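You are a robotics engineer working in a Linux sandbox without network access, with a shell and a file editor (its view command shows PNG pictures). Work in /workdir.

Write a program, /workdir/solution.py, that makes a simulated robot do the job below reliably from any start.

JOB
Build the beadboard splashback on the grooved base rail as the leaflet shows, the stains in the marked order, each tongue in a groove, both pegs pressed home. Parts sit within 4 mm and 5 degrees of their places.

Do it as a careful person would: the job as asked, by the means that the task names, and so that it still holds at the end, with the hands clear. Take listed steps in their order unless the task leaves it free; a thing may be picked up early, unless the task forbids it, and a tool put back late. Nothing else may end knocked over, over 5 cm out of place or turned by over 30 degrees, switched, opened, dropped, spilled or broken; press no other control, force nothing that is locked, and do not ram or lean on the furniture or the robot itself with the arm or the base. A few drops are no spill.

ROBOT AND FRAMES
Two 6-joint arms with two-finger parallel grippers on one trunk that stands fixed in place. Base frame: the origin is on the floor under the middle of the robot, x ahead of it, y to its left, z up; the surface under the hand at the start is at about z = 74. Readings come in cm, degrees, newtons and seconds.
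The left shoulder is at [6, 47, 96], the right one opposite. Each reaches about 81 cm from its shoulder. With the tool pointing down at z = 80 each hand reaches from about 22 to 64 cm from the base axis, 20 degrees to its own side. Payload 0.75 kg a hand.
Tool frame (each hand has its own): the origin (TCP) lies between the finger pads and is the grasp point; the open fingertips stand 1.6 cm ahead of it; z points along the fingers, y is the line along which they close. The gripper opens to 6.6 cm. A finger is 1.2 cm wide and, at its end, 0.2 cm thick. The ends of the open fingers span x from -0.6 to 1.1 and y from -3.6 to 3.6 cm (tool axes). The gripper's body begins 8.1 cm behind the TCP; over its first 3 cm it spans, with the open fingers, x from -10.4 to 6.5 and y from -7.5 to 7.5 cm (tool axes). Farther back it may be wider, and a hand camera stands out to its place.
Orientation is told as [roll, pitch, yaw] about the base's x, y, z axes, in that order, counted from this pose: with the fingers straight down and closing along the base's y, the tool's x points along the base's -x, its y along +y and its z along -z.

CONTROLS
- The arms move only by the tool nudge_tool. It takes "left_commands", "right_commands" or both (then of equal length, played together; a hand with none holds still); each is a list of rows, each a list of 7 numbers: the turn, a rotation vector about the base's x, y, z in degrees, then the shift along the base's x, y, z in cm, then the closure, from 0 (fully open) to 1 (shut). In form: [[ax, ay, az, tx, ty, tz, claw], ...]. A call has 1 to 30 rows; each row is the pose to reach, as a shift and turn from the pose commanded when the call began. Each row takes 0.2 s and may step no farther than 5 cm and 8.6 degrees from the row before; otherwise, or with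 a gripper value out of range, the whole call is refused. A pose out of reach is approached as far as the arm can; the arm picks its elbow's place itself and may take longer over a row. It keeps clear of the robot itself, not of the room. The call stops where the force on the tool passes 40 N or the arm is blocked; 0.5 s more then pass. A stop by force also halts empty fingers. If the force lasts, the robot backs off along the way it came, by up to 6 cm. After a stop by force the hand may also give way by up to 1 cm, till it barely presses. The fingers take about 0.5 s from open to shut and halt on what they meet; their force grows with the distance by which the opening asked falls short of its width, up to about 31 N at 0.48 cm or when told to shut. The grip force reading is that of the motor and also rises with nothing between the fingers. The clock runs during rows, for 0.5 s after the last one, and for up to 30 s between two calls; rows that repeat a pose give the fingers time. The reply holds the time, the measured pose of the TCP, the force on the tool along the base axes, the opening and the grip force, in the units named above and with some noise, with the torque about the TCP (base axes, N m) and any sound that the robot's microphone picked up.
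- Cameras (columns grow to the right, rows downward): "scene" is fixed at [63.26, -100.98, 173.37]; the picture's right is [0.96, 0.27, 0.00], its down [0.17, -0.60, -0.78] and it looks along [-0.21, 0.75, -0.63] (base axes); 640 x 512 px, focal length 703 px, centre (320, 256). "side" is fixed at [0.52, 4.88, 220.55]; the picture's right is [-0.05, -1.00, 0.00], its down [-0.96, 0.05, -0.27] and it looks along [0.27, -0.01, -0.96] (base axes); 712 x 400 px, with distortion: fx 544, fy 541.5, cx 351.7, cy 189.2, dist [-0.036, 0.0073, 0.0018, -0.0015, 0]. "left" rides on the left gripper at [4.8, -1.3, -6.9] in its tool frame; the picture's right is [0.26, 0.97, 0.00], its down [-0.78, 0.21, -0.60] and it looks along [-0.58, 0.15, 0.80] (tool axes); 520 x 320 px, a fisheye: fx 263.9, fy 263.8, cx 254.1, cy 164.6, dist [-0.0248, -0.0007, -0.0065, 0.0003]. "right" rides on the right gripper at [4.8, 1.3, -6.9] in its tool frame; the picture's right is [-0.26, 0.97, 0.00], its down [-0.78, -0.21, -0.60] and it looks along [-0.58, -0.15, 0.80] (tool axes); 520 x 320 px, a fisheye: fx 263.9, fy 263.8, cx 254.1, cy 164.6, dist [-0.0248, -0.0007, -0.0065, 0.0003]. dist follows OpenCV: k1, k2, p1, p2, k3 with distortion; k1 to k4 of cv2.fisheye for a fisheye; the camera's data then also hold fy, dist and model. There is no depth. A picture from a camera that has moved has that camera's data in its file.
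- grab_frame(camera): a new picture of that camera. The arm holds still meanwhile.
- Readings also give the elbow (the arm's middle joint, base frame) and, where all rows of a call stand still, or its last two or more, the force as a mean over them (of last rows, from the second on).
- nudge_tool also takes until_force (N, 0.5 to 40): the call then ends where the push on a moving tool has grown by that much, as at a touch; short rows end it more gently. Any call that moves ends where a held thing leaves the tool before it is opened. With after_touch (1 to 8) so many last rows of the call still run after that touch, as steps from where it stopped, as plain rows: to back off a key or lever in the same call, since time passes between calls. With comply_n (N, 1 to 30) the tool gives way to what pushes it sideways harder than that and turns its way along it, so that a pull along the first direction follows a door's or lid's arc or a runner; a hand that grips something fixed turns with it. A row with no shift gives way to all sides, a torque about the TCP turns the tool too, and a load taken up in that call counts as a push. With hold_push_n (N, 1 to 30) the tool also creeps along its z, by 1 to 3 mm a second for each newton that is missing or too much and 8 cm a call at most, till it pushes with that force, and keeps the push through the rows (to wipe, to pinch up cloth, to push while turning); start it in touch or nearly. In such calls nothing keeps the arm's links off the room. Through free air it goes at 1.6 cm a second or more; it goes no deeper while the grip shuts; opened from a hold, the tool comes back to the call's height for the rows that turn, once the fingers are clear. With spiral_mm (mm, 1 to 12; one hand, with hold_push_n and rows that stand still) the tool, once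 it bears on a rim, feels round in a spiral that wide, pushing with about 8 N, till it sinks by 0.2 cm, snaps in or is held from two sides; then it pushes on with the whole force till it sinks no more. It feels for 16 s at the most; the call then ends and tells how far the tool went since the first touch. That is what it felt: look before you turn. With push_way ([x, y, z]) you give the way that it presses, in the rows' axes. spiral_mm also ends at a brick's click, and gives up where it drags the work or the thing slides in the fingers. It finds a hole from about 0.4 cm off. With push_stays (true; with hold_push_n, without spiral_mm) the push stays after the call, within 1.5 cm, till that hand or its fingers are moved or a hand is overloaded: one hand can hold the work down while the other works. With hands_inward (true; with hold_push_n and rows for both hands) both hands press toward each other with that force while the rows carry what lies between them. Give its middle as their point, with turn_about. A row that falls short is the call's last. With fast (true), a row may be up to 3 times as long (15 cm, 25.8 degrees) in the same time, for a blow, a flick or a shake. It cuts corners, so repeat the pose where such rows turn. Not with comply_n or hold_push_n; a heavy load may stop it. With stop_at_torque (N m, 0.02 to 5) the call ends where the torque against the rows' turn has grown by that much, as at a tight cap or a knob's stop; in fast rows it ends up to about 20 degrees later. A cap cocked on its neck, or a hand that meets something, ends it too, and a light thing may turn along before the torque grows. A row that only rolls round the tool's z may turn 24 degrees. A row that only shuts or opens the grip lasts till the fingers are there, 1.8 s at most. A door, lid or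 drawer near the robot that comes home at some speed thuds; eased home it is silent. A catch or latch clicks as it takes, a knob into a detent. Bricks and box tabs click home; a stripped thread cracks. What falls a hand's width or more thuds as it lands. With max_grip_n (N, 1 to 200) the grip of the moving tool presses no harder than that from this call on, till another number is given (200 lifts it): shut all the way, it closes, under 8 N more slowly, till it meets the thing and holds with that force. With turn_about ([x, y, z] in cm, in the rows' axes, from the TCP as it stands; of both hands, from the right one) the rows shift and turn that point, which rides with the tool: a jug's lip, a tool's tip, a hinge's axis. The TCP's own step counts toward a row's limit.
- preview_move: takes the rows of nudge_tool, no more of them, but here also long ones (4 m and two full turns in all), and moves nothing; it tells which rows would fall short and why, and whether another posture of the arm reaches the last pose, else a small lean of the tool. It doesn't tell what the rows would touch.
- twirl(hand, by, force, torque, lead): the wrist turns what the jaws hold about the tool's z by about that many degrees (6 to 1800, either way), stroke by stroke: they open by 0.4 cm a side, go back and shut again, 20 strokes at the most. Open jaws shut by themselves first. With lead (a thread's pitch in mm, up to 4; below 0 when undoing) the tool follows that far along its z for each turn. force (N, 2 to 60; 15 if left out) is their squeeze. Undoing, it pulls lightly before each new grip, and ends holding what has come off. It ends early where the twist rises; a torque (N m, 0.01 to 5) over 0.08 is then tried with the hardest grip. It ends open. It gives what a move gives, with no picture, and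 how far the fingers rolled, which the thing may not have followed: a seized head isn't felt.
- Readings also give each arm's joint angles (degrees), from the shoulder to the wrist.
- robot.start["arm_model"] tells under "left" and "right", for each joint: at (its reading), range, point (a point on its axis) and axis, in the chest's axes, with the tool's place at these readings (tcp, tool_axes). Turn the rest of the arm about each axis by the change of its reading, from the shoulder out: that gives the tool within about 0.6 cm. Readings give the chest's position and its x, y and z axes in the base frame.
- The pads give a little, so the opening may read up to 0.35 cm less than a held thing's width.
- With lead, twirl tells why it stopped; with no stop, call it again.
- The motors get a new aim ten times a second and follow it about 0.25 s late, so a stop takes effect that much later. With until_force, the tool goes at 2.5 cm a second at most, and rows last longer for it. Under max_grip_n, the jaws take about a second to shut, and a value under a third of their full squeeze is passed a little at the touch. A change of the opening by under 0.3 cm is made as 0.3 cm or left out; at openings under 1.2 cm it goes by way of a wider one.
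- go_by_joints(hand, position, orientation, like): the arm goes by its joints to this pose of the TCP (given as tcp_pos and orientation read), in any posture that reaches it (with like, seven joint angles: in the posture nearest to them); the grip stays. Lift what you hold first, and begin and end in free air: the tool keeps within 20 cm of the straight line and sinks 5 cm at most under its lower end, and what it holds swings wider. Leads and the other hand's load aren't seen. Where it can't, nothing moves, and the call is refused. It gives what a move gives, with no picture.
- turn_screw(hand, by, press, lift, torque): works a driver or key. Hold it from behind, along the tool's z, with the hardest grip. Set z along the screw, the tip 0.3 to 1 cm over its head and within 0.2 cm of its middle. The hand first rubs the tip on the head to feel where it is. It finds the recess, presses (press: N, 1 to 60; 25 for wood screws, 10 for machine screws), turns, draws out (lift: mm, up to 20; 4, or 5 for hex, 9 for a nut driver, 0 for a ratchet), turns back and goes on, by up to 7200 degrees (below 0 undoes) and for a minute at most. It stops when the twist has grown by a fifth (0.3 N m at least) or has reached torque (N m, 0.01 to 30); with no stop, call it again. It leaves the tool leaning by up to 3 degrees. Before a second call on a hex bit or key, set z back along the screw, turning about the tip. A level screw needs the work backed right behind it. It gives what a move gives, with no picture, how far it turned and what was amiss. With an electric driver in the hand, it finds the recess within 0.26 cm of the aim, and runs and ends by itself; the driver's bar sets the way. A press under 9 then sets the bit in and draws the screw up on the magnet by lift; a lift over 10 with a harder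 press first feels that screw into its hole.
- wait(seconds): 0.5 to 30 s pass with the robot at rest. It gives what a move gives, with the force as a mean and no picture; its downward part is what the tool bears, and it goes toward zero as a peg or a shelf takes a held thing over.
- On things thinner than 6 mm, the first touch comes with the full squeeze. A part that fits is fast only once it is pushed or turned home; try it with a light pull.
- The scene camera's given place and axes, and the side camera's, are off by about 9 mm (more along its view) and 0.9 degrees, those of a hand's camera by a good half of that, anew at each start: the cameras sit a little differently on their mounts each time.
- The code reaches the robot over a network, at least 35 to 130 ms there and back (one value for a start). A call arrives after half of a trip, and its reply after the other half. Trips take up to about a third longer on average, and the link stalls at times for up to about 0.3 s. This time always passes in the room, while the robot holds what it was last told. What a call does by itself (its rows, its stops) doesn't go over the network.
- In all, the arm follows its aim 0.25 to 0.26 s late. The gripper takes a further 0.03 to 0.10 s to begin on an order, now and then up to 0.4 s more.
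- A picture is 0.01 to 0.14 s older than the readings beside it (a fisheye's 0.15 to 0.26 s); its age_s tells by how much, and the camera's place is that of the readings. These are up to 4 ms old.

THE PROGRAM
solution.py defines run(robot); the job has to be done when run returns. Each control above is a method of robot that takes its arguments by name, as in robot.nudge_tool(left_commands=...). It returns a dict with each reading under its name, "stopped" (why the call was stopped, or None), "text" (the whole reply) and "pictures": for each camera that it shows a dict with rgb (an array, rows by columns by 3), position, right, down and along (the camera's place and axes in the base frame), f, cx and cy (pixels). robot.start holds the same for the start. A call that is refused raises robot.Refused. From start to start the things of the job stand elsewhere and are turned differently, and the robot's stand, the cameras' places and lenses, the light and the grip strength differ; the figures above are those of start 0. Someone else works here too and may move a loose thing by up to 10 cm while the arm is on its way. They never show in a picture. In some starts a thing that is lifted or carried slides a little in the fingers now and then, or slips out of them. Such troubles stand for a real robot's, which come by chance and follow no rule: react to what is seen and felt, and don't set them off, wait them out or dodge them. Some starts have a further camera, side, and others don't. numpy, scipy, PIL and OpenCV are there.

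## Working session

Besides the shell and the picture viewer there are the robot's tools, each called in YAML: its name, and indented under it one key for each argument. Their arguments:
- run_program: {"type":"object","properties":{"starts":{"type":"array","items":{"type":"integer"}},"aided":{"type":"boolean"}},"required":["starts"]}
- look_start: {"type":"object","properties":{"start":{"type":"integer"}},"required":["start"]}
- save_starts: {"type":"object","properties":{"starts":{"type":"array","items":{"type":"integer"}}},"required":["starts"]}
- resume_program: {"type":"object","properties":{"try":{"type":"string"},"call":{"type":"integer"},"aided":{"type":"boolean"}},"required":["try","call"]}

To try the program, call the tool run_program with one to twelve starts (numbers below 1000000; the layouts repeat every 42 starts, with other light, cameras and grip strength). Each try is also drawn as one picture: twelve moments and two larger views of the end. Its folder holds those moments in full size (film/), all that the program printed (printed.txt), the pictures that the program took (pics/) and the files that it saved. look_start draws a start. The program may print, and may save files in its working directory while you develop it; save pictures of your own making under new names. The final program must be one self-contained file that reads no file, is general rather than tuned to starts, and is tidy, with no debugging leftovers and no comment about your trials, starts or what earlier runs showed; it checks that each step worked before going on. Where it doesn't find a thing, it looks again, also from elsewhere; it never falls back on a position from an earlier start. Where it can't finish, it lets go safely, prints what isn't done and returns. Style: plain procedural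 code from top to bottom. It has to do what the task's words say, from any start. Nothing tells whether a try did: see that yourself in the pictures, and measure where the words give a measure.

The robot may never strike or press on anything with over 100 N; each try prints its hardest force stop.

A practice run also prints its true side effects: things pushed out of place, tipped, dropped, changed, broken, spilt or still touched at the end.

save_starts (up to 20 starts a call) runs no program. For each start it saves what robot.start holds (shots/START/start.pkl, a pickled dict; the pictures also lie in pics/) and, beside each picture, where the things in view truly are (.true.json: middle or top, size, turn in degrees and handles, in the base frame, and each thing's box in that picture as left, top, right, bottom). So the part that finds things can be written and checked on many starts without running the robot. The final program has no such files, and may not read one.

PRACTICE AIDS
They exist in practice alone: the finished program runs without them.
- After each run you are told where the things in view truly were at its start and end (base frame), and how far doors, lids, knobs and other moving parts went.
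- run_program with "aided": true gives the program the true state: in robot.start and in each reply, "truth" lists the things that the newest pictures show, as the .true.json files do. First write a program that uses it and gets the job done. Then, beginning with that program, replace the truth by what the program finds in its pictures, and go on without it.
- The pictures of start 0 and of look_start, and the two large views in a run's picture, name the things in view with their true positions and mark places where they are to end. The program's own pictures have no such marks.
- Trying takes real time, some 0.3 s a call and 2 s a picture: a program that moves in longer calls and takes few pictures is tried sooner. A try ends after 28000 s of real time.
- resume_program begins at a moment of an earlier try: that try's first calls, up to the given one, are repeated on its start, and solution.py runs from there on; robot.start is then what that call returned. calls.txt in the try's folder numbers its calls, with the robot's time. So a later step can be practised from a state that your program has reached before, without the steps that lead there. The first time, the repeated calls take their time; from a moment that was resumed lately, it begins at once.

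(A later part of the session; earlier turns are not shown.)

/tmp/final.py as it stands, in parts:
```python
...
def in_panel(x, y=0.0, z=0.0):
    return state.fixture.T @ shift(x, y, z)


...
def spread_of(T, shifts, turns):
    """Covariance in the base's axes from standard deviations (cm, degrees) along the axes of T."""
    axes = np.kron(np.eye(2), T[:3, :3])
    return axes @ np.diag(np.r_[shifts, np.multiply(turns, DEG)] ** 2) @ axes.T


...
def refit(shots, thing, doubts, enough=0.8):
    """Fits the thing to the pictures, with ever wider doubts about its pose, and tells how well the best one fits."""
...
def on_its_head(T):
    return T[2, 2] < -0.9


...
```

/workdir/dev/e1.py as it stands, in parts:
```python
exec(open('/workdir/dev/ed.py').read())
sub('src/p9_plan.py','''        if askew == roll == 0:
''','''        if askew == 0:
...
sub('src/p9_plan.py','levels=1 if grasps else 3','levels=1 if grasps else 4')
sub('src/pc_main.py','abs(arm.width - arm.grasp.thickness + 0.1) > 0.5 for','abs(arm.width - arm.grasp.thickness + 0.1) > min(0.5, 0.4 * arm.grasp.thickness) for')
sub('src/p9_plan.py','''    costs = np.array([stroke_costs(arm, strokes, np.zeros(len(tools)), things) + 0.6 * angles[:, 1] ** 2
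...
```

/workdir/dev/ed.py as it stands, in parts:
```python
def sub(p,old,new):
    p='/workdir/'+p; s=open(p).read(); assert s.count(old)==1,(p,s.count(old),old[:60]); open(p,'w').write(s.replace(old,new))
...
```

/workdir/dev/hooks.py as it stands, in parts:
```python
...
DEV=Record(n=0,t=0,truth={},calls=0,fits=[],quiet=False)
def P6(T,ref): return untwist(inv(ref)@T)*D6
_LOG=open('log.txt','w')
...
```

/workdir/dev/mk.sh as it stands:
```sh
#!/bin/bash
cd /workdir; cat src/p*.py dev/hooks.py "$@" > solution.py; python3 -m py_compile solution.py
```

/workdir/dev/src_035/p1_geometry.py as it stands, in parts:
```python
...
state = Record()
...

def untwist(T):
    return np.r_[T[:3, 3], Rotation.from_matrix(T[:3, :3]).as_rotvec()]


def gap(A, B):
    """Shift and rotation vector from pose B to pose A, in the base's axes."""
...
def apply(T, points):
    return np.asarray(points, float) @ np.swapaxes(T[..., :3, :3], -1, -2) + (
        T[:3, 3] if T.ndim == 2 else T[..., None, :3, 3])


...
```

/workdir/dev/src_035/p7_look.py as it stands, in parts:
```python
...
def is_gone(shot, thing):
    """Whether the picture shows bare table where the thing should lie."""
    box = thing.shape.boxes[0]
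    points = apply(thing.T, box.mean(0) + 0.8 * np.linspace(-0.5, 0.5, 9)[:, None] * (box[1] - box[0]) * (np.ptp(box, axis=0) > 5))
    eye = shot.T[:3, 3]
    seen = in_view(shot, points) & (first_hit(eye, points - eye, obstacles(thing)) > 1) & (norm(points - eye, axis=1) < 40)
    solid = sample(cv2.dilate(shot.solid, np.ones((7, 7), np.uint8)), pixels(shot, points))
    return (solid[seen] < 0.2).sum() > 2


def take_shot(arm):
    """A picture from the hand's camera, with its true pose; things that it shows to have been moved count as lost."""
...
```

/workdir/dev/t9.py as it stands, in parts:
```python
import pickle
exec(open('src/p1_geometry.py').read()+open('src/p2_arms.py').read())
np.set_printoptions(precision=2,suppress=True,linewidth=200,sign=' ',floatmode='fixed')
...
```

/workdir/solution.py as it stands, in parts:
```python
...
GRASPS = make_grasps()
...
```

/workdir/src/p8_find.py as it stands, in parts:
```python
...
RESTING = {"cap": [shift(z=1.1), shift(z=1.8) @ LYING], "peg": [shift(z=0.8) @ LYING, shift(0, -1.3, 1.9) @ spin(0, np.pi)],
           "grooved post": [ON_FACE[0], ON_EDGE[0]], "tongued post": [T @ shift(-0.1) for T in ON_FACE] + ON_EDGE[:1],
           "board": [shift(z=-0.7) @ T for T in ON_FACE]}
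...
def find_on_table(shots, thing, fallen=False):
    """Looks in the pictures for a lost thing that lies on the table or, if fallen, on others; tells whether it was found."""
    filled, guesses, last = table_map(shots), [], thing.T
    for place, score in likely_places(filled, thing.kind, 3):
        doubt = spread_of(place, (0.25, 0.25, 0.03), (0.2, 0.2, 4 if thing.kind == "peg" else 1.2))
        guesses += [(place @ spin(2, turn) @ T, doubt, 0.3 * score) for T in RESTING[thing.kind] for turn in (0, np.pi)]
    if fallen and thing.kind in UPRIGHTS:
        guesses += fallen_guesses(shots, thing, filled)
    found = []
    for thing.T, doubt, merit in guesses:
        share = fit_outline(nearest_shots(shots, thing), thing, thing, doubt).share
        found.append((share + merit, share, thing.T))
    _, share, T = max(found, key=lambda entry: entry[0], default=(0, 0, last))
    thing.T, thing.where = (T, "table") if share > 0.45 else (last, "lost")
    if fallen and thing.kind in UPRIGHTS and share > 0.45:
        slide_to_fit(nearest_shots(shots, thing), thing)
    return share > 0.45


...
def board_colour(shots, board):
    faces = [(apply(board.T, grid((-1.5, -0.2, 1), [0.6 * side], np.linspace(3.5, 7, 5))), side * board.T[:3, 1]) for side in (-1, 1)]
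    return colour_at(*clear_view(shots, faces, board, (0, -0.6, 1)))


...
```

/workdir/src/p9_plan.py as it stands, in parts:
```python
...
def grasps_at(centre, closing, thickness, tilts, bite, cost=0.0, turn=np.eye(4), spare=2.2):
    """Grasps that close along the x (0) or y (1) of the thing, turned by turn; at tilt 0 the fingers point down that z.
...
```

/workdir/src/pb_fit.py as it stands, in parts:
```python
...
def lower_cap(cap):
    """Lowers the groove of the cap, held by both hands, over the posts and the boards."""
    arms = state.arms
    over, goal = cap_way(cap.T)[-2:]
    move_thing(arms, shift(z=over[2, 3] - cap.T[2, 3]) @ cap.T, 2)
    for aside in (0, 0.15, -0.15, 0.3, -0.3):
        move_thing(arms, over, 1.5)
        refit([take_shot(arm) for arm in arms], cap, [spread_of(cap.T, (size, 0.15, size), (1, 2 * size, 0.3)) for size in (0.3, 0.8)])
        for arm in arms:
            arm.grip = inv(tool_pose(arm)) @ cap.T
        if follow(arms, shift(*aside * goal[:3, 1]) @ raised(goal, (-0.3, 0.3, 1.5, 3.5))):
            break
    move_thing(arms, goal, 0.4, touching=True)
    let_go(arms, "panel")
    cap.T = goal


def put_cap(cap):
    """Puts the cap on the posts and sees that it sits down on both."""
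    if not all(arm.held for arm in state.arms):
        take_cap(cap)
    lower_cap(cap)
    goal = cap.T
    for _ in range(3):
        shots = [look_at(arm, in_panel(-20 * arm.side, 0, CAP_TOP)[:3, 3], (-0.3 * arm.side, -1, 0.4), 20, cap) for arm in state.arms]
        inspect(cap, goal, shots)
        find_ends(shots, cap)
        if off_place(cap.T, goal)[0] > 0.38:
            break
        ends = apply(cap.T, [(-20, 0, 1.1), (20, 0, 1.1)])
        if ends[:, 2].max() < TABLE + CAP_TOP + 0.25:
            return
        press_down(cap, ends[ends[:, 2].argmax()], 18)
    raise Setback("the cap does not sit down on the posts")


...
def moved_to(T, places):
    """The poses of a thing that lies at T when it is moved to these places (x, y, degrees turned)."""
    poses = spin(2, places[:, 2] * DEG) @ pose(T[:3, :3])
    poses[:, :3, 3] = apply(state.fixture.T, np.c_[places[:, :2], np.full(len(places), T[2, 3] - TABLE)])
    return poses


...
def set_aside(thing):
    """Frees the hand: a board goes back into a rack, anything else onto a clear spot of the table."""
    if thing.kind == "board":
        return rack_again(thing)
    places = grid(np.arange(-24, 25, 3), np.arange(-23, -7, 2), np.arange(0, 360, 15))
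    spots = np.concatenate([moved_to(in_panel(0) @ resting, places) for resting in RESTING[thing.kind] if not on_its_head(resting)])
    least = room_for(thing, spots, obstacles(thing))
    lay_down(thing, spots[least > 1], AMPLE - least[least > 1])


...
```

```bash
cd /workdir; cp -r src dev/src_039; python3 - <<'E'
exec(open('dev/ed.py').read())
sub('src/p1_geometry.py','''def untwist(T):
    return np.r_[T[:3, 3], Rotation.from_matrix(T[:3, :3]).as_rotvec()]


''','')
sub('src/pc_main.py','for place, score in likely_places','for place, _ in likely_places')
sub('src/p7_look.py','''    points = apply(thing.T, box.mean(0) + 0.8 * np.linspace(-0.5, 0.5, 9)[:, None] * (box[1] - box[0]) * (np.ptp(box, axis=0) > 5))
''','''    length = (box[1] - box[0]) * (np.ptp(box, axis=0) > 5)
    points = apply(thing.T, box.mean(0) + 0.8 * np.linspace(-0.5, 0.5, 9)[:, None] * length)
''')
sub('src/p8_find.py','''side * board.T[:3, 1]) for side in (-1, 1)]''','''side * board.T[:3, 1])
             for side in (-1, 1)]''')
sub('src/pb_fit.py','''        refit([take_shot(arm) for arm in arms], cap, [spread_of(cap.T, (size, 0.15, size), (1, 2 * size, 0.3)) for size in (0.3, 0.8)])
''','''        refit([take_shot(arm) for arm in arms], cap,
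              [spread_of(cap.T, (size, 0.15, size), (1, 2 * size, 0.3)) for size in (0.3, 0.8)])
''')
sub('src/pb_fit.py','''(-0.3 * arm.side, -1, 0.4), 20, cap) for arm in state.arms]''','''(-0.3 * arm.side, -1, 0.4), 20, cap)
                 for arm in state.arms]''')
sub('src/pb_fit.py','''np.concatenate([moved_to(in_panel(0) @ resting, places) for resting in RESTING[thing.kind] if not on_its_head(resting)])''','''np.concatenate([moved_to(in_panel(0) @ resting, places)
                            for resting in RESTING[thing.kind] if not on_its_head(resting)])''')
s=open('dev/hooks.py').read()
open('dev/hooks.py','w').write(s.replace('def P6(T,ref)','def untwist(T): return np.r_[T[:3, 3], Rotation.from_matrix(T[:3, :3]).as_rotvec()]\ndef P6(T,ref)',1))
E
cat src/p9*.py
```

```text
# ---------------------------------------------------------------- choosing grasps

def grasps_at(centre, closing, thickness, tilts, bite, cost=0.0, turn=np.eye(4), spare=2.2):
    """Grasps that close along the x (0) or y (1) of the thing, turned by turn; at tilt 0 the fingers point down that z.

    The fingertips go bite cm past centre, and open by spare cm more than the thickness.
    """
    square = shift(*centre) @ turn @ spin(2, (1 - closing) * np.pi / 2) @ spin(1, np.pi)
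    return [Record(G=square @ spin(1, tilt * DEG) @ spin(2, flip) @ shift(-0.3, 0, bite - 1.6), thickness=thickness,
                   opening=min(thickness + spare, OPENING), cost=cost + 0.1 * abs(np.sin(tilt * DEG)))
            for tilt in tilts for flip in (0, np.pi)]


ROLLS = spin(2, np.arange(24) * 15 * DEG)
CAP_END_GRASPS = [grasp for x in (9, 13, 17, 19.5, 21, 24.5)
                  for grasp in grasps_at((x, 0, 0), 1, 3.6, np.r_[-50, -45, -40:41:10, 45, 50], 0.5, 0.03 * abs(x - 18), spare=1.8)]


def down_to_table(grasp, up, depth):
    """The grasp, moved along its fingers till the lower fingertip is just over a table that lies depth under the thing."""
    tips = apply(grasp.G, grid([-0.25, 0.9], np.array([-1, 1]) * (grasp.opening / 2 + 0.25), [1.6]))
    grasp.G = grasp.G @ shift(z=((tips @ up).min() + depth - 0.03) / -(grasp.G[:3, 2] @ up))
    return grasp


def make_grasps():
    fan, sides = np.arange(-90, 91, 15), np.r_[-135:-44:15, 45:136:15]
    grasps = {"board": grasps_at((-0.2, 0, 6.6), 1, 1.2, fan, 1.4) + grasps_at((-0.2, 0, -6.6), 1, 1.2, fan + 180, 1.4, 0.3)
              + grasps_at((0, 0, 6.9), 0, 4.8, np.arange(-60, 61, 15), 1.1, 1.0, spare=1.2), "cap": [], "peg": []}
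    for z in (-3, 1.5):
        grasps["board"] += grasps_at((-0.2, 0, z), 1, 1.2, sides, 1.2, 0.3) + grasps_at((0, 0, z), 0, 4.8, sides, 0.1, 1.0, spare=1.2)
    for kind, tongue in (("tongued post", 0.4), ("grooved post", 0.0)):
        grasps[kind] = grasps_at((0, 0, 6.6), 1, 2.6, fan, 1.2) + grasps_at((tongue / 2, 0, 6.6), 0, 3.6 + tongue, fan, 1.0, 0.4)
        for z in (-3.5, 0, 3):
            grasps[kind] += (grasps_at((0, 0, z), 1, 2.6, sides, 1.1, 0.1)
                             + grasps_at((tongue / 2, 0, z), 0, 3.6 + tongue, sides, 0.8, 0.3, spare=1.8))
        for z in (-1.5, 1.5):
            grasps[kind] += grasps_at((tongue / 2, 0, z), 0, 3.6 + tongue, sides[abs(abs(sides) - 90) < 40], -0.1, 2.0, spare=0.9)
    for x, roll in grid((-4, -2, 0, 2, 4), (-16, -8, 0, 8, 16)):
        grasps["cap"] += [down_to_table(grasp, UP, 0.9) for grasp in grasps_at(
            (x, 0, 0), 1, 3.6, np.arange(-40, 41, 10), 0.5, 0.08 * x * x + 0.07 * abs(roll), spin(0, roll * DEG), 1.6)]
    for askew, roll in grid((-30, -15, 0, 15, 30), (-12, -6, 0, 6, 12)):
        turn, cost = inv(LYING) @ spin(2, askew * DEG), 0.04 * abs(askew) + 0.012 * roll ** 2
        found = grasps_at((0, 0, 1.3), 0, 1.6 + abs(askew) / 300, np.arange(-40, 41, 10), 0.5, cost,
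                          turn @ spin(1, roll * DEG), 1.1 + abs(askew) / 60)
        if askew == 0:
            found += grasps_at((0, 0, -1), 0, 0.56, np.arange(-40, 41, 10), 0.5, 1 + cost, turn @ spin(1, roll * DEG), 1.6)
        if askew == roll == 0:
            found += grasps_at((0, 0, 0), 1, 3.8, np.arange(-40, 41, 10), 0.5, 0.8, turn, 1.0)
        grasps["peg"] += [down_to_table(grasp, (0, 1, 0), 0.8) for grasp in found]
    return grasps


GRASPS = make_grasps()
HEAD_GRASPS = [down_to_table(grasp, (0, 1, 0), 0.8) for roll in (-10, 0, 10) for tilt in np.arange(15, 41, 5)
               for grasp in grasps_at((0, 0, 1.3), 0, 1.6, (-tilt, tilt), 0.5, 0.06 * abs(roll) + 0.04 * max(25 - tilt, 0),
                                      inv(LYING) @ spin(1, roll * DEG), 1.1) if max(grasp.G[2, 0], grasp.G[2, 2]) < 0]
EDGE_GRASPS = [grasp for z, roll in grid((-5, 4.5), (-20, 0, 20)) for grasp in grasps_at(
    (-0.2, 0, z), 1, 1.2, np.r_[-120:-59:15, 60:121:15], -0.8, 1.5, spin(2, roll * DEG))]
CAP_TURNING_GRASPS = [grasp for x, quarters in grid((-3, 0, 3), range(4)) for grasp in grasps_at(
    (x, 0, 0), 1, 2.2 if quarters % 2 else 3.6, np.arange(-40, 41, 20), 0.5, 0.08 * x * x, spin(0, quarters * np.pi / 2), 1.6)]
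BACK_OFF = np.array([shift(z=-d) for d in (0, 1, 2.5, 4, 6)])
MEETINGS = np.array([pose(turn, at) for turn in Rotation.random(400, random_state=0).as_matrix()
                     for at in ((40, -7, 110), (40, 7, 110), (46, 0, 110))])


def grasps_for(thing):
    """The grasps for a thing; a fallen board may also be taken askew by its edge, so that it tips into the fingers."""
    if thing.kind == "cap" and thing.T[2, 2] < 0.8:
        return CAP_TURNING_GRASPS
    return GRASPS[thing.kind] + (EDGE_GRASPS if (thing.kind, thing.where) == ("board", "table") else [])


def ill_omen(arm, u):
    """A cost for joint readings like those at which the present step has already failed."""
    return sum((0.8 * np.exp(-(np.nan_to_num(norm(u - posture, axis=-1)) / (30 * DEG)) ** 2) for posture in arm.failed_at),
               np.zeros(u.shape[:-1]))


def stroke_costs(arm, tools, openings, things):
    """For rows of tool poses (ways by poses): how strained and cramped each way is; infinite if it cannot be gone."""
    u = solve(arm, tools)
    costs = np.where((abs(np.diff(u, axis=1)) < 50 * DEG).all((1, 2)), strain(u).max(1) + ill_omen(arm, u).max(1), np.inf)
    costs[tools[:, 0, 2, 3] - 9 * tools[:, 0, 2, 2] < TABLE + 2] = np.inf
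    for opening in np.unique(openings):
        good = np.nonzero(np.isfinite(costs) & (np.array(openings) == opening))[0]
        if len(good):
            least = clearance(arm, u[good].reshape(-1, 6), opening, things).reshape(2, len(good), -1).min(2)
            costs[good] += np.where(least > 0.15, 2 * np.maximum(0, 1 - least) ** 2, np.inf).sum(0)
    return costs


def handling_costs(arm, thing, grasps, way, things=None):
    """What it takes, with each grasp, to close on or let go of the thing at way[0] and to move it along the way."""
    things = obstacles(thing) if things is None else things
    G = np.array([g.G for g in grasps])
    stand_in = Record(T=way[0], shape=thing.shape)
    costs = stroke_costs(arm, (way[0] @ G)[:, None] @ BACK_OFF, [g.opening for g in grasps], things + [stand_in])
    good = np.nonzero(np.isfinite(costs))[0]
    if len(good):
        costs[good] = np.maximum(costs[good], stroke_costs(arm, way[None] @ G[good, None],
                                                           [grasps[k].thickness for k in good], things))
    return costs + [g.cost for g in grasps]


def reach_costs(arm, grasps, poses):
    """How well the arm reaches each grasp (rows) with the thing at each of the poses (columns)."""
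    costs = []
    for grasp in grasps:
        tools = poses @ grasp.G
        u = joints_for(arm, tools)
        costs.append(strain(u) + ill_omen(arm, u) + 0.4 * (1 + tools[:, 2, 2]) ** 2)
    return np.array(costs)


def sharing_costs(giver, grasp, taker, grasps, margin):
    """How close the giver's hand, holding with grasp, comes to the taker's with each of its grasps."""
    balls = hand_balls(taker, 5.5)
    hands = np.array([g.G for g in grasps])[:, None] @ BACK_OFF[::4]
    givers = [Record(T=grasp.G @ back, shape=hand_shape(giver, grasp.opening)) for back in BACK_OFF[::4]]
    least = room(apply(hands, balls[:, :3]).reshape(len(grasps), -1, 3), np.tile(balls[:, 3], 2), givers)
    return np.where(least > margin, 2 + 0.5 * (AMPLE - least) + 6 * np.maximum(0, 1 - least), np.inf) + [g.cost for g in grasps]


def handover_costs(giver, grasp, reach, plan, level, margin=1.0):
    """Costs (the taker's grasps by meeting places) of going on after a handover from this grasp."""
    taker = other(giver)
    onward = plan.onward[level][taker.name]
    good = np.nonzero(np.isfinite(onward[:plan.square]))[0]
    costs = np.full((len(onward), len(MEETINGS)), np.inf)
    if len(good) and np.isfinite(reach).any():
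        sharing = sharing_costs(giver, grasp, taker, [plan.grasps[k] for k in good], margin)
        costs[good] = (onward[good] + sharing)[:, None] + plan.reach[taker.name][good] + reach
    return costs


def way_costs(arm, thing, grasps, plan):
    return np.array([handling_costs(arm, thing, grasps, way) + extra for way, extra in zip(plan.ways, plan.extras)])


def make_plan(thing, ways, extras, grasps=None):
    """What it takes, for each arm and grasp, to bring the thing in by the best of several ways.

    A way is a row of the thing's poses from its end back; extras are the ways' own costs. Entry n of onward
    holds the costs with up to n handovers; with a list of grasps given, there are none.
    """
    plan = Record(grasps=grasps or grasps_for(thing), square=len(GRASPS[thing.kind]), ways=ways, extras=extras, reach={},
                  levels=1 if grasps else 4)
    plan.onward = [{arm.name: way_costs(arm, thing, plan.grasps, plan).min(0) for arm in state.arms}]
    return plan


def allow_handovers(plan, count):
    """Extends the plan to so many handovers."""
    plan.reach = plan.reach or {arm.name: reach_costs(arm, plan.grasps, MEETINGS) for arm in state.arms}
    while len(plan.onward) <= count:
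        level = len(plan.onward) - 1
        plan.onward.append({arm.name: np.minimum(plan.onward[level][arm.name], [
            handover_costs(arm, g, reach, plan, level).min() for g, reach in zip(plan.grasps, plan.reach[arm.name])])
            for arm in state.arms})


def raised(T, heights=(0, 2, 4.5)):
    return np.array([shift(z=height) @ T for height in heights])


def choose_pick(thing, plan):
    """The arm and the grasp with which to pick the thing up."""
    picks = {arm.name: handling_costs(arm, thing, plan.grasps, raised(thing.T)) for arm in state.arms}
    for level in range(plan.levels):
        if level:
            allow_handovers(plan, level)
        totals = np.array([picks[arm.name] + plan.onward[level][arm.name] for arm in state.arms])
        if totals.min() < (np.inf if level == plan.levels - 1 else 4.5 + 4 * level):
            k, g = np.unravel_index(totals.argmin(), totals.shape)
            return state.arms[k], plan.grasps[g]
    raise Setback(f"no grasp brings the {thing.kind} to its place")


def choose_poke(face, half, past, leans, stroke, things, onward=()):
    """An arm, a pose in which its shut fingertips touch a face that is to be pushed along its z, and the cost.

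    The face has the half sizes half; the tips reach past cm beyond its middle and start stroke cm before it.
    From there they must be able to go on by each of the shifts in onward.
    """
    tips = np.concatenate([grid(np.linspace(low, high, 4), np.linspace(-thick, thick, 5), [z]) for z in np.arange(-1.5, 1.7, 0.1)
                           for low, high, thick in [(0.36 * z - 0.68, 1.05 - 0.25 * z, 0.93 - 0.43 * z)]])
    angles = grid(np.arange(0, 360, 15), leans, np.arange(0, 360, 30)) * DEG
    tools = spin(2, angles[:, 0]) @ spin(1, angles[:, 1]) @ spin(2, angles[:, 2]) @ shift(-0.25, 0, past - 1.6)
    points = apply(tools, tips)
    tools[:, 2, 3] -= np.where((abs(points[..., :2]) < half).all(2), points[..., 2], -9).max(1)
    stations = [face @ shift(z=-back) for back in (stroke, stroke / 2, 0, -0.5)] + [shift(*move) @ face for move in onward]
    strokes = np.array(stations) @ tools[:, None]
    slipping_off = 0.6 * angles[:, 1] ** 2 + 2 * (1 - half[1] / half[0]) * tools[:, 1, 1] ** 2
    costs = np.array([stroke_costs(arm, strokes, np.zeros(len(tools)), things) + slipping_off
                      + np.minimum(strain(solve(arm, face @ shift(z=2.5) @ tools)), 3) for arm in state.arms])
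    k, best = np.unravel_index(costs.argmin(), costs.shape)
    return state.arms[k], strokes[best, 2], costs.min()
```

```bash
cd /workdir; python3 - <<'E'
exec(open('dev/ed.py').read())
sub('src/p9_plan.py','''CAP_END_GRASPS = [grasp for x in (9, 13, 17, 19.5, 21, 24.5)
                  for grasp in grasps_at((x, 0, 0), 1, 3.6, np.r_[-50, -45, -40:41:10, 45, 50], 0.5, 0.03 * abs(x - 18), spare=1.8)]''','''CAP_END_GRASPS = [grasp for x in (9, 13, 17, 19.5, 21, 24.5) for grasp in grasps_at(
    (x, 0, 0), 1, 3.6, np.r_[-50, -45, -40:41:10, 45, 50], 0.5, 0.03 * abs(x - 18), spare=1.8)]''')
sub('src/p9_plan.py','''        grasps["board"] += grasps_at((-0.2, 0, z), 1, 1.2, sides, 1.2, 0.3) + grasps_at((0, 0, z), 0, 4.8, sides, 0.1, 1.0, spare=1.2)''','''        grasps["board"] += (grasps_at((-0.2, 0, z), 1, 1.2, sides, 1.2, 0.3)
                            + grasps_at((0, 0, z), 0, 4.8, sides, 0.1, 1.0, spare=1.2))''')
E
sleep 200; cat /tmp/mock.txt; pgrep -af mock.py
```

```text
0 (0, 0) OK parkG l parkG r|P r l|l|l|l|r|l g3|r|r|r|l r g3|r|P l r|C lr|G l|G r 438 91 123s 258
13 (5, 5) OK parkC l parkG r parkG r|P r l|l|l|l|r g15|l g3|r g3|r|r|l r g3|r|P l r|C lr|G l|G r 456 94 125s 235
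26 (0, 10) OK parkC parkP r l parkG l parkG l|P l r l|l|l|l|r g10|l|r g3|r|r|l r g3|r|P l r|C lr|G l|G r 476 100 110s 240
30 (5, -5) OK parkC parkP r r parkG l parkG l|P r l|l|l|l g3|r|l r|r|r|r|l r g3|r|P r l r|C lr|G l|G r 500 103 112s 238
```

```bash
cd /workdir; cat src/p*.py > solution.py; python3 -m py_compile solution.py && python3 -c "import solution; print(len(solution.CAP_END_GRASPS), len(solution.GRASPS['board']))"; wc -l solution.py; cp solution.py dev/final_040.py; rm -rf dev/src_040; cp -r src dev/src_040; grep -n -i "truth\|pickle\|open(" solution.py
```

```text
156 182
2555 solution.py
```

run_program:
  starts: [336,338,339,343,345,347,350,353,356,362,366,371]

```text
start 336: the program ran to its end; ended at 1591 s after 761 calls; force stops 0; side effects: none; picture: runs/040_start336/film.png
truly, at the start (base frame, cm): bare pine board middle [46.6, 33.1, 82.5], turned -90.0 degrees; honey pine board middle [29.8, -35.5, 82.5], turned -90.0 degrees; bare pine board middle [52.2, -35.5, 82.5], turned -90.0 degrees; honey pine board middle [29.8, 35.5, 82.5], turned -90.0 degrees; walnut pine board middle [41.0, 35.5, 82.5], turned -90.0 degrees; walnut pine board middle [46.6, -37.9, 82.5], turned -90.0 degrees; honey pine board middle [35.4, -37.9, 82.5], turned -90.0 degrees; bare pine board middle [35.4, 33.1, 82.5], turned -90.0 degrees; honey pine board middle [52.2, 35.5, 82.5], turned -90.0 degrees; bare pine board middle [41.0, -35.5, 82.5], turned -90.0 degrees; tongued post middle [29.9, 18.7, 75.3], turned 170.0 degrees; grooved post middle [29.2, -17.0, 75.3], turned -4.0 degrees; cap rail middle [37.5, -1.0, 75.1], turned -90.0 degrees; locking peg middle [45.2, 6.7, 74.8], turned -68.0 degrees; locking peg middle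 [43.6, -13.2, 74.8], turned 171.0 degrees
truly, at the end (base frame, cm): bare pine board middle [49.5, 9.9, 84.6], turned -90.0 degrees; honey pine board middle [49.5, 5.5, 84.6], turned -90.0 degrees; bare pine board middle [49.5, -20.9, 84.6], turned -90.0 degrees; honey pine board middle [49.5, 14.3, 84.6], turned -90.0 degrees; walnut pine board middle [49.5, 1.1, 84.6], turned -90.0 degrees; walnut pine board middle [49.5, -3.3, 84.6], turned -90.0 degrees; honey pine board middle [49.5, -7.7, 84.6], turned -90.0 degrees; bare pine board middle [49.5, 18.7, 84.6], turned -90.0 degrees; honey pine board middle [49.5, -16.5, 84.6], turned -90.0 degrees; bare pine board middle [49.5, -12.1, 84.6], turned -90.0 degrees; tongued post middle [49.5, 22.7, 83.8], turned -90.0 degrees; grooved post middle [49.5, -24.9, 83.8], turned -90.0 degrees; cap rail middle [49.5, -1.0, 92.7], turned -90.0 degrees; locking peg middle [49.5, 23.0, 93.1], turned 98.0 degrees; locking peg middle [49.5, -24.9, 93.1], turned 119.0 degrees
The splashback is built.

start 338: the program ran to its end; ended at 1657 s after 685 calls; force stops 0; side effects: none; picture: runs/040_start338/film.png
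truly, at the start (base frame, cm): bare pine board middle [56.6, 23.1, 82.5], turned -90.0 degrees; honey pine board middle [39.8, -45.5, 82.5], turned -90.0 degrees; bare pine board middle [62.2, -45.5, 82.5], turned -90.0 degrees; honey pine board middle [39.8, 25.5, 82.5], turned -90.0 degrees; walnut pine board middle [51.0, 25.5, 82.5], turned -90.0 degrees; walnut pine board middle [56.6, -47.9, 82.5], turned -90.0 degrees; honey pine board middle [45.4, -47.9, 82.5], turned -90.0 degrees; bare pine board middle [45.4, 23.1, 82.5], turned -90.0 degrees; honey pine board middle [62.2, 25.5, 82.5], turned -90.0 degrees; bare pine board middle [51.0, -45.5, 82.5], turned -90.0 degrees; tongued post middle [37.7, 8.5, 75.3], turned 167.0 degrees; grooved post middle [42.8, -29.7, 75.3], turned -1.0 degrees; cap rail middle [49.5, -8.5, 75.1], turned -92.0 degrees; locking peg middle [64.2, -15.7, 74.8], turned -143.0 degrees; locking peg middle [55.6, -16.2, 74.8], turned -18.0 degrees
truly, at the end (base frame, cm): bare pine board middle [59.5, -0.1, 84.6], turned -90.0 degrees; honey pine board middle [59.5, -4.5, 84.6], turned -90.0 degrees; bare pine board middle [59.5, -30.9, 84.6], turned -90.0 degrees; honey pine board middle [59.5, 4.3, 84.6], turned -90.0 degrees; walnut pine board middle [59.5, -8.9, 84.6], turned -90.0 degrees; walnut pine board middle [59.5, -13.3, 84.6], turned -90.0 degrees; honey pine board middle [59.5, -17.7, 84.6], turned -90.0 degrees; bare pine board middle [59.5, 8.7, 84.6], turned -90.0 degrees; honey pine board middle [59.5, -26.5, 84.6], turned -90.0 degrees; bare pine board middle [59.5, -22.1, 84.6], turned -90.0 degrees; tongued post middle [59.5, 12.7, 83.8], turned -90.0 degrees; grooved post middle [59.5, -34.9, 83.8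], turned -90.0 degrees; cap rail middle [59.5, -11.0, 92.7], turned -90.0 degrees; locking peg middle [59.5, 13.0, 93.1], turned -13.0 degrees; locking peg middle [59.5, -34.9, 93.1], turned -111.0 degrees
The splashback is built.

start 339: the program ran to its end; ended at 1753 s after 715 calls; force stops 0; side effects: none; picture: runs/040_start339/film.png
truly, at the start (base frame, cm): bare pine board middle [46.6, 33.1, 82.5], turned -90.0 degrees; honey pine board middle [29.8, -35.5, 82.5], turned -90.0 degrees; bare pine board middle [52.2, -35.5, 82.5], turned -90.0 degrees; honey pine board middle [29.8, 35.5, 82.5], turned -90.0 degrees; walnut pine board middle [41.0, 35.5, 82.5], turned -90.0 degrees; walnut pine board middle [46.6, -37.9, 82.5], turned -90.0 degrees; honey pine board middle [35.4, -37.9, 82.5], turned -90.0 degrees; bare pine board middle [35.4, 33.1, 82.5], turned -90.0 degrees; honey pine board middle [52.2, 35.5, 82.5], turned -90.0 degrees; bare pine board middle [41.0, -35.5, 82.5], turned -90.0 degrees; tongued post middle [28.9, 17.2, 75.3], turned 169.0 degrees; grooved post middle [28.5, -18.0, 75.3], turned 6.0 degrees; cap rail middle [36.9, 0.2, 75.1], turned -88.0 degrees; locking peg middle [43.7, -3.7, 74.8], turned 0.0 degrees; locking peg middle [56.9, 4.5, 74.8], turned -141.0 degrees
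truly, at the end (base frame, cm): bare pine board middle [49.5, 9.9, 84.6], turned -90.0 degrees; honey pine board middle [49.5, 5.5, 84.6], turned -90.0 degrees; bare pine board middle [49.5, -20.9, 84.6], turned -90.0 degrees; honey pine board middle [49.5, 14.3, 84.6], turned -90.0 degrees; walnut pine board middle [49.5, 1.1, 84.6], turned -90.0 degrees; walnut pine board middle [49.5, -3.3, 84.6], turned -90.0 degrees; honey pine board middle [49.5, -7.7, 84.6], turned -90.0 degrees; bare pine board middle [49.5, 18.7, 84.6], turned -90.0 degrees; honey pine board middle [49.5, -16.5, 84.6], turned -90.0 degrees; bare pine board middle [49.5, -12.1, 84.6], turned -90.0 degrees; tongued post middle [49.5, 22.7, 83.8], turned -90.0 degrees; grooved post middle [49.5, -24.9, 83.8], turned -90.0 degrees; cap rail middle [49.5, -1.0, 92.7], turned -90.0 degrees; locking peg middle [49.5, -24.9, 93.1], turned 139.0 degrees; locking peg middle [49.5, 22.9, 93.1], turned -152.0 degrees
The splashback is built.

start 343: the program ran to its end; ended at 1501 s after 619 calls; force stops 0; side effects: none; picture: runs/040_start343/film.png
truly, at the start (base frame, cm): bare pine board middle [51.6, 38.1, 82.5], turned -90.0 degrees; honey pine board middle [34.8, -30.5, 82.5], turned -90.0 degrees; bare pine board middle [57.2, -30.5, 82.5], turned -90.0 degrees; honey pine board middle [34.8, 40.5, 82.5], turned -90.0 degrees; walnut pine board middle [46.0, 40.5, 82.5], turned -90.0 degrees; walnut pine board middle [51.6, -32.9, 82.5], turned -90.0 degrees; honey pine board middle [40.4, -32.9, 82.5], turned -90.0 degrees; bare pine board middle [40.4, 38.1, 82.5], turned -90.0 degrees; honey pine board middle [57.2, 40.5, 82.5], turned -90.0 degrees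; bare pine board middle [46.0, -30.5, 82.5], turned -90.0 degrees; tongued post middle [31.8, 23.0, 75.3], turned 177.0 degrees; grooved post middle [31.0, -14.1, 75.3], turned -7.0 degrees; cap rail middle [43.6, 6.1, 75.1], turned -88.0 degrees; locking peg middle [63.6, 17.4, 74.8], turned 144.0 degrees; locking peg middle [36.5, -16.7, 74.8], turned 159.0 degrees
truly, at the end (base frame, cm): bare pine board middle [54.5, 14.9, 84.6], turned -90.0 degrees; honey pine board middle [54.5, 10.5, 84.6], turned -90.0 degrees; bare pine board middle [54.5, -15.9, 84.6], turned -90.0 degrees; honey pine board middle [54.5, 19.3, 84.6], turned -90.0 degrees; walnut pine board middle [54.5, 6.1, 84.6], turned -90.0 degrees; walnut pine board middle [54.5, 1.7, 84.6], turned -90.0 degrees; honey pine board middle [54.5, -2.7, 84.6], turned -90.0 degrees; bare pine board middle [54.5, 23.7, 84.6], turned -90.0 degrees; honey pine board middle [54.5, -11.5, 84.6], turned -90.0 degrees; bare pine board middle [54.5, -7.1, 84.6], turned -90.0 degrees; tongued post middle [54.5, 27.7, 83.8], turned -90.0 degrees; grooved post middle [54.5, -19.9, 83.8], turned -90.0 degrees; cap rail middle [54.5, 4.0, 92.7], turned -90.0 degrees; locking peg middle [54.5, 28.0, 93.1], turned -144.0 degrees; locking peg middle [54.5, -20.0, 93.1], turned 159.0 degrees
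The splashback is built.

start 345: the program ran to its end; ended at 1510 s after 683 calls; force stops 0; side effects: none; picture: runs/040_start345/film.png
truly, at the start (base frame, cm): bare pine board middle [51.6, 38.1, 82.5], turned -90.0 degrees; honey pine board middle [34.8, -30.5, 82.5], turned -90.0 degrees; bare pine board middle [57.2, -30.5, 82.5], turned -90.0 degrees; honey pine board middle [34.8, 40.5, 82.5], turned -90.0 degrees; walnut pine board middle [46.0, 40.5, 82.5], turned -90.0 degrees; walnut pine board middle [51.6, -32.9, 82.5], turned -90.0 degrees; honey pine board middle [40.4, -32.9, 82.5], turned -90.0 degrees; bare pine board middle [40.4, 38.1, 82.5], turned -90.0 degrees; honey pine board middle [57.2, 40.5, 82.5], turned -90.0 degrees; bare pine board middle [46.0, -30.5, 82.5], turned -90.0 degrees; tongued post middle [30.2, 22.2, 75.3], turned 179.0 degrees; grooved post middle [33.1, -11.7, 75.3], turned 0.0 degrees; cap rail middle [40.2, -0.3, 75.1], turned -93.0 degrees; locking peg middle [28.5, -11.6, 74.8], turned -171.0 degrees; locking peg middle [48.1, 3.7, 74.8], turned 73.0 degrees
truly, at the end (base frame, cm): bare pine board middle [54.5, 14.9, 84.6], turned -90.0 degrees; honey pine board middle [54.5, 10.5, 84.6], turned -90.0 degrees; bare pine board middle [54.5, -16.0, 84.6], turned -90.0 degrees; honey pine board middle [54.5, 19.3, 84.6], turned -90.0 degrees; walnut pine board middle [54.5, 6.1, 84.6], turned -90.0 degrees; walnut pine board middle [54.5, 1.7, 84.6], turned -90.0 degrees; honey pine board middle [54.5, -2.7, 84.6], turned -90.0 degrees; bare pine board middle [54.5, 23.7, 84.6], turned -90.0 degrees; honey pine board middle [54.5, -11.5, 84.6], turned -90.0 degrees;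 bare pine board middle [54.5, -7.1, 84.6], turned -90.0 degrees; tongued post middle [54.5, 27.7, 83.8], turned -90.0 degrees; grooved post middle [54.5, -19.9, 83.8], turned -90.0 degrees; cap rail middle [54.5, 4.0, 92.7], turned -90.0 degrees; locking peg middle [54.5, -19.9, 93.1], turned -97.0 degrees; locking peg middle [54.5, 28.0, 93.1], turned 116.0 degrees
The splashback is built.

start 347: the program ran to its end; ended at 1638 s after 653 calls; force stops 0; side effects: none; picture: runs/040_start347/film.png
truly, at the start (base frame, cm): bare pine board middle [51.6, 38.1, 82.5], turned -90.0 degrees; honey pine board middle [34.8, -30.5, 82.5], turned -90.0 degrees; bare pine board middle [57.2, -30.5, 82.5], turned -90.0 degrees; honey pine board middle [34.8, 40.5, 82.5], turned -90.0 degrees; walnut pine board middle [46.0, 40.5, 82.5], turned -90.0 degrees; walnut pine board middle [51.6, -32.9, 82.5], turned -90.0 degrees; honey pine board middle [40.4, -32.9, 82.5], turned -90.0 degrees; bare pine board middle [40.4, 38.1, 82.5], turned -90.0 degrees; honey pine board middle [57.2, 40.5, 82.5], turned -90.0 degrees; bare pine board middle [46.0, -30.5, 82.5], turned -90.0 degrees; tongued post middle [37.3, 19.9, 75.3], turned 179.0 degrees; grooved post middle [33.4, -14.5, 75.3], turned 17.0 degrees; cap rail middle [46.1, 6.0, 75.1], turned -85.0 degrees; locking peg middle [63.5, 28.7, 74.8], turned 58.0 degrees; locking peg middle [63.1, 13.3, 74.8], turned -164.0 degrees
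truly, at the end (base frame, cm): bare pine board middle [54.5, 14.9, 84.6], turned -90.0 degrees; honey pine board middle [54.5, 10.5, 84.6], turned -90.0 degrees; bare pine board middle [54.5, -15.9, 84.6], turned -90.0 degrees; honey pine board middle [54.5, 19.3, 84.6], turned -90.0 degrees; walnut pine board middle [54.5, 6.1, 84.6], turned -90.0 degrees; walnut pine board middle [54.5, 1.7, 84.6], turned -90.0 degrees; honey pine board middle [54.5, -2.7, 84.6], turned -90.0 degrees; bare pine board middle [54.5, 23.7, 84.6], turned -90.0 degrees; honey pine board middle [54.5, -11.5, 84.6], turned -90.0 degrees; bare pine board middle [54.5, -7.1, 84.6], turned -90.0 degrees; tongued post middle [54.5, 27.7, 83.8], turned -90.0 degrees; grooved post middle [54.5, -19.9, 83.8], turned -90.0 degrees; cap rail middle [54.5, 4.0, 92.7], turned -90.0 degrees; locking peg middle [54.5, 28.0, 93.1], turned 130.0 degrees; locking peg middle [54.5, -19.9, 93.1], turned 156.0 degrees
The splashback is built.

start 350: the program ran to its end; ended at 1578 s after 618 calls; force stops 1, the hardest at 40 N; side effects: none; picture: runs/040_start350/film.png
truly, at the start (base frame, cm): bare pine board middle [51.6, 38.1, 82.5], turned -90.0 degrees; honey pine board middle [34.8, -30.5, 82.5], turned -90.0 degrees; bare pine board middle [57.2, -30.5, 82.5], turned -90.0 degrees; honey pine board middle [34.8, 40.5, 82.5], turned -90.0 degrees; walnut pine board middle [46.0, 40.5, 82.5], turned -90.0 degrees; walnut pine board middle [51.6, -32.9, 82.5], turned -90.0 degrees; honey pine board middle [40.4, -32.9, 82.5], turned -90.0 degrees; bare pine board middle [40.4, 38.1, 82.5], turned -90.0 degrees; honey pine board middle [57.2, 40.5, 82.5],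 turned -90.0 degrees; bare pine board middle [46.0, -30.5, 82.5], turned -90.0 degrees; tongued post middle [32.4, 22.8, 75.3], turned 173.0 degrees; grooved post middle [37.7, -13.2, 75.3], turned 12.0 degrees; cap rail middle [45.8, 7.9, 75.1], turned -92.0 degrees; locking peg middle [30.5, 6.1, 74.8], turned -169.0 degrees; locking peg middle [66.4, 10.3, 74.8], turned -155.0 degrees
truly, at the end (base frame, cm): bare pine board middle [54.5, 14.9, 84.6], turned -90.0 degrees; honey pine board middle [54.5, 10.5, 84.6], turned -90.0 degrees; bare pine board middle [54.5, -15.9, 84.6], turned -90.0 degrees; honey pine board middle [54.5, 19.3, 84.6], turned -90.0 degrees; walnut pine board middle [54.5, 6.1, 84.6], turned -90.0 degrees; walnut pine board middle [54.5, 1.7, 84.6], turned -90.0 degrees; honey pine board middle [54.5, -2.7, 84.6], turned -90.0 degrees; bare pine board middle [54.5, 23.7, 84.6], turned -90.0 degrees; honey pine board middle [54.5, -11.5, 84.6], turned -90.0 degrees; bare pine board middle [54.5, -7.1, 84.6], turned -90.0 degrees; tongued post middle [54.5, 27.7, 83.8], turned -90.0 degrees; grooved post middle [54.5, -19.9, 83.8], turned -90.0 degrees; cap rail middle [54.5, 4.0, 92.7], turned -90.0 degrees; locking peg middle [54.5, -19.9, 93.1], turned 176.0 degrees; locking peg middle [54.5, 27.9, 93.1], turned -112.0 degrees
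The splashback is built.

start 353: the program ran to its end; ended at 1795 s after 814 calls; force stops 0; side effects: none; picture: runs/040_start353/film.png
truly, at the start (base frame, cm): bare pine board middle [51.6, 38.1, 82.5], turned -90.0 degrees; honey pine board middle [34.8, -30.5, 82.5], turned -90.0 degrees; bare pine board middle [57.2, -30.5, 82.5], turned -90.0 degrees; honey pine board middle [34.8, 40.5, 82.5], turned -90.0 degrees; walnut pine board middle [46.0, 40.5, 82.5], turned -90.0 degrees; walnut pine board middle [51.6, -32.9, 82.5], turned -90.0 degrees; honey pine board middle [40.4, -32.9, 82.5], turned -90.0 degrees; bare pine board middle [40.4, 38.1, 82.5], turned -90.0 degrees; honey pine board middle [57.2, 40.5, 82.5], turned -90.0 degrees; bare pine board middle [46.0, -30.5, 82.5], turned -90.0 degrees; tongued post middle [31.5, 19.6, 75.3], turned 177.0 degrees; grooved post middle [33.6, -11.5, 75.3], turned 4.0 degrees; cap rail middle [40.3, 6.0, 75.1], turned -88.0 degrees; locking peg middle [57.8, 13.1, 74.8], turned 22.0 degrees; locking peg middle [29.3, 34.4, 74.8], turned 165.0 degrees
truly, at the end (base frame, cm): bare pine board middle [54.5, 14.9, 84.6], turned -90.0 degrees; honey pine board middle [54.5, 10.5, 84.6], turned -90.0 degrees; bare pine board middle [54.5, -15.9, 84.6], turned -90.0 degrees; honey pine board middle [54.5, 19.3, 84.6], turned -90.0 degrees; walnut pine board middle [54.5, 6.1, 84.6], turned -90.0 degrees; walnut pine board middle [54.5, 1.7, 84.6], turned -90.0 degrees; honey pine board middle [54.5, -2.7, 84.6], turned -90.0 degrees; bare pine board middle [54.5, 23.7, 84.6], turned -90.0 degrees; honey pine board middle [54.5, -11.5, 84.6], turned -90.0 degrees; bare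 pine board middle [54.5, -7.1, 84.6], turned -90.0 degrees; tongued post middle [54.5, 27.8, 83.8], turned -90.0 degrees; grooved post middle [54.5, -19.9, 83.8], turned -90.0 degrees; cap rail middle [54.5, 4.0, 92.7], turned -90.0 degrees; locking peg middle [54.5, -19.9, 93.1], turned -140.0 degrees; locking peg middle [54.5, 28.0, 93.1], turned -143.0 degrees
The splashback is built.

start 356: the program ran to its end; ended at 1751 s after 749 calls; force stops 5, the hardest at 60 N; side effects: none; picture: runs/040_start356/film.png
truly, at the start (base frame, cm): bare pine board middle [56.6, 43.1, 82.5], turned -90.0 degrees; honey pine board middle [39.8, -25.5, 82.5], turned -90.0 degrees; bare pine board middle [62.2, -25.5, 82.5], turned -90.0 degrees; honey pine board middle [39.8, 45.5, 82.5], turned -90.0 degrees; walnut pine board middle [51.0, 45.5, 82.5], turned -90.0 degrees; walnut pine board middle [56.6, -27.9, 82.5], turned -90.0 degrees; honey pine board middle [45.4, -27.9, 82.5], turned -90.0 degrees; bare pine board middle [45.4, 43.1, 82.5], turned -90.0 degrees; honey pine board middle [62.2, 45.5, 82.5], turned -90.0 degrees; bare pine board middle [51.0, -25.5, 82.5], turned -90.0 degrees; tongued post middle [38.4, 23.6, 75.3], turned -179.0 degrees; grooved post middle [37.7, -8.1, 75.3], turned -9.0 degrees; cap rail middle [45.1, 9.8, 75.1], turned 90.0 degrees; locking peg middle [33.9, 37.0, 74.8], turned 145.0 degrees; locking peg middle [51.3, 25.7, 74.8], turned 154.0 degrees
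truly, at the end (base frame, cm): bare pine board middle [59.5, 19.9, 84.6], turned -90.0 degrees; honey pine board middle [59.5, 15.5, 84.6], turned -90.0 degrees; bare pine board middle [59.5, -10.9, 84.6], turned -90.0 degrees; honey pine board middle [59.5, 24.3, 84.6], turned -90.0 degrees; walnut pine board middle [59.5, 11.1, 84.6], turned -90.0 degrees; walnut pine board middle [59.5, 6.7, 84.6], turned -90.0 degrees; honey pine board middle [59.5, 2.3, 84.6], turned -90.0 degrees; bare pine board middle [59.5, 28.7, 84.6], turned -90.0 degrees; honey pine board middle [59.5, -6.5, 84.6], turned -90.0 degrees; bare pine board middle [59.5, -2.1, 84.6], turned -90.0 degrees; tongued post middle [59.5, 32.7, 83.8], turned -90.0 degrees; grooved post middle [59.5, -14.9, 83.8], turned -90.0 degrees; cap rail middle [59.5, 9.0, 92.7], turned 90.0 degrees; locking peg middle [59.5, 33.0, 93.1], turned -161.0 degrees; locking peg middle [59.5, -14.9, 93.1], turned -94.0 degrees
The splashback is built.

start 362: the program ran to its end; ended at 2180 s after 915 calls; force stops 1, the hardest at 40 N; side effects: none; picture: runs/040_start362/film.png
truly, at the start (base frame, cm): bare pine board middle [46.6, 43.1, 82.5], turned -90.0 degrees; honey pine board middle [29.8, -25.5, 82.5], turned -90.0 degrees; bare pine board middle [52.2, -25.5, 82.5], turned -90.0 degrees; honey pine board middle [29.8, 45.5, 82.5], turned -90.0 degrees; walnut pine board middle [41.0, 45.5, 82.5], turned -90.0 degrees; walnut pine board middle [46.6, -27.9, 82.5], turned -90.0 degrees; honey pine board middle [35.4, -27.9, 82.5], turned -90.0 degrees; bare pine board middle [35.4, 43.1, 82.5], turned -90.0 degrees; honey pine board middle [52.2, 45.5, 82.5], turned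 -90.0 degrees; bare pine board middle [41.0, -25.5, 82.5], turned -90.0 degrees; tongued post middle [41.2, 19.1, 75.3], turned -176.0 degrees; grooved post middle [33.6, -5.4, 75.3], turned 0.0 degrees; cap rail middle [62.1, 21.0, 75.1], turned -91.0 degrees; locking peg middle [53.4, 31.5, 74.8], turned -169.0 degrees; locking peg middle [53.3, 25.8, 75.1], turned -115.0 degrees
truly, at the end (base frame, cm): bare pine board middle [49.5, 19.9, 84.6], turned -90.0 degrees; honey pine board middle [49.5, 15.5, 84.6], turned -90.0 degrees; bare pine board middle [49.5, -10.9, 84.6], turned -90.0 degrees; honey pine board middle [49.5, 24.3, 84.6], turned -90.0 degrees; walnut pine board middle [49.5, 11.1, 84.6], turned -90.0 degrees; walnut pine board middle [49.5, 6.7, 84.6], turned -90.0 degrees; honey pine board middle [49.5, 2.3, 84.6], turned -90.0 degrees; bare pine board middle [49.5, 28.7, 84.6], turned -90.0 degrees; honey pine board middle [49.5, -6.5, 84.6], turned -90.0 degrees; bare pine board middle [49.5, -2.1, 84.6], turned -90.0 degrees; tongued post middle [49.5, 32.7, 83.8], turned -90.0 degrees; grooved post middle [49.5, -14.9, 83.8], turned -90.0 degrees; cap rail middle [49.5, 9.0, 92.7], turned -90.0 degrees; locking peg middle [49.5, 32.9, 93.1], turned -83.0 degrees; locking peg middle [49.5, -14.9, 93.2], turned 89.0 degrees
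The splashback is built.

start 366: the program ran to its end; ended at 1701 s after 710 calls; force stops 0; side effects: none; picture: runs/040_start366/film.png
truly, at the start (base frame, cm): bare pine board middle [51.6, 28.1, 82.5], turned -90.0 degrees; honey pine board middle [34.8, -40.5, 82.5], turned -90.0 degrees; bare pine board middle [57.2, -40.5, 82.5], turned -90.0 degrees; honey pine board middle [34.8, 30.5, 82.5], turned -90.0 degrees; walnut pine board middle [46.0, 30.5, 82.5], turned -90.0 degrees; walnut pine board middle [51.6, -42.9, 82.5], turned -90.0 degrees; honey pine board middle [40.4, -42.9, 82.5], turned -90.0 degrees; bare pine board middle [40.4, 28.1, 82.5], turned -90.0 degrees; honey pine board middle [57.2, 30.5, 82.5], turned -90.0 degrees; bare pine board middle [46.0, -40.5, 82.5], turned -90.0 degrees; tongued post middle [31.4, 9.9, 75.3], turned -171.0 degrees; grooved post middle [37.2, -20.4, 75.3], turned 27.0 degrees; cap rail middle [65.5, -24.6, 75.1], turned -86.0 degrees; locking peg middle [50.6, 10.4, 74.8], turned 143.0 degrees; locking peg middle [44.9, 14.8, 74.8], turned 145.0 degrees
truly, at the end (base frame, cm): bare pine board middle [54.5, 4.9, 84.6], turned -90.0 degrees; honey pine board middle [54.5, 0.5, 84.6], turned -90.0 degrees; bare pine board middle [54.5, -25.9, 84.6], turned -90.0 degrees; honey pine board middle [54.5, 9.3, 84.6], turned -90.0 degrees; walnut pine board middle [54.5, -3.9, 84.6], turned -90.0 degrees; walnut pine board middle [54.5, -8.3, 84.6], turned -90.0 degrees; honey pine board middle [54.5, -12.7, 84.6], turned -90.0 degrees; bare pine board middle [54.5, 13.7, 84.6], turned -90.0 degrees; honey pine board middle [54.5, -21.5, 84.6], turned -90.0 degrees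; bare pine board middle [54.5, -17.1, 84.6], turned -90.0 degrees; tongued post middle [54.5, 17.7, 83.8], turned -90.0 degrees; grooved post middle [54.5, -29.9, 83.8], turned -90.0 degrees; cap rail middle [54.5, -6.0, 92.7], turned -90.0 degrees; locking peg middle [54.5, -29.9, 93.1], turned 106.0 degrees; locking peg middle [54.5, 18.0, 93.1], turned -155.0 degrees
The splashback is built.

start 371: the program ran to its end; ended at 1943 s after 800 calls; force stops 0; side effects: none; picture: runs/040_start371/film.png
truly, at the start (base frame, cm): bare pine board middle [51.6, 38.1, 82.5], turned -90.0 degrees; honey pine board middle [34.8, -30.5, 82.5], turned -90.0 degrees; bare pine board middle [57.2, -30.5, 82.5], turned -90.0 degrees; honey pine board middle [34.8, 40.5, 82.5], turned -90.0 degrees; walnut pine board middle [46.0, 40.5, 82.5], turned -90.0 degrees; walnut pine board middle [51.6, -32.9, 82.5], turned -90.0 degrees; honey pine board middle [40.4, -32.9, 82.5], turned -90.0 degrees; bare pine board middle [40.4, 38.1, 82.5], turned -90.0 degrees; honey pine board middle [57.2, 40.5, 82.5], turned -90.0 degrees; bare pine board middle [46.0, -30.5, 82.5], turned -90.0 degrees; tongued post middle [31.3, 24.0, 75.3], turned -175.0 degrees; grooved post middle [34.1, -10.9, 75.3], turned -2.0 degrees; cap rail middle [40.8, 7.5, 75.1], turned -89.0 degrees; locking peg middle [46.9, 13.7, 74.8], turned 114.0 degrees; locking peg middle [30.6, -23.4, 74.8], turned 107.0 degrees
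truly, at the end (base frame, cm): bare pine board middle [54.5, 14.9, 84.6], turned -90.0 degrees; honey pine board middle [54.5, 10.5, 84.6], turned -90.0 degrees; bare pine board middle [54.5, -15.9, 84.6], turned -90.0 degrees; honey pine board middle [54.5, 19.3, 84.6], turned -90.0 degrees; walnut pine board middle [54.5, 6.1, 84.6], turned -90.0 degrees; walnut pine board middle [54.5, 1.7, 84.6], turned -90.0 degrees; honey pine board middle [54.5, -2.7, 84.6], turned -90.0 degrees; bare pine board middle [54.5, 23.7, 84.6], turned -90.0 degrees; honey pine board middle [54.5, -11.5, 84.6], turned -90.0 degrees; bare pine board middle [54.5, -7.1, 84.6], turned -90.0 degrees; tongued post middle [54.5, 27.7, 83.8], turned -90.0 degrees; grooved post middle [54.5, -19.9, 83.8], turned -90.0 degrees; cap rail middle [54.5, 4.1, 92.7], turned -90.0 degrees; locking peg middle [54.5, 28.0, 93.1], turned -143.0 degrees; locking peg middle [54.5, -19.9, 93.1], turned 160.0 degrees
The splashback is built.
```

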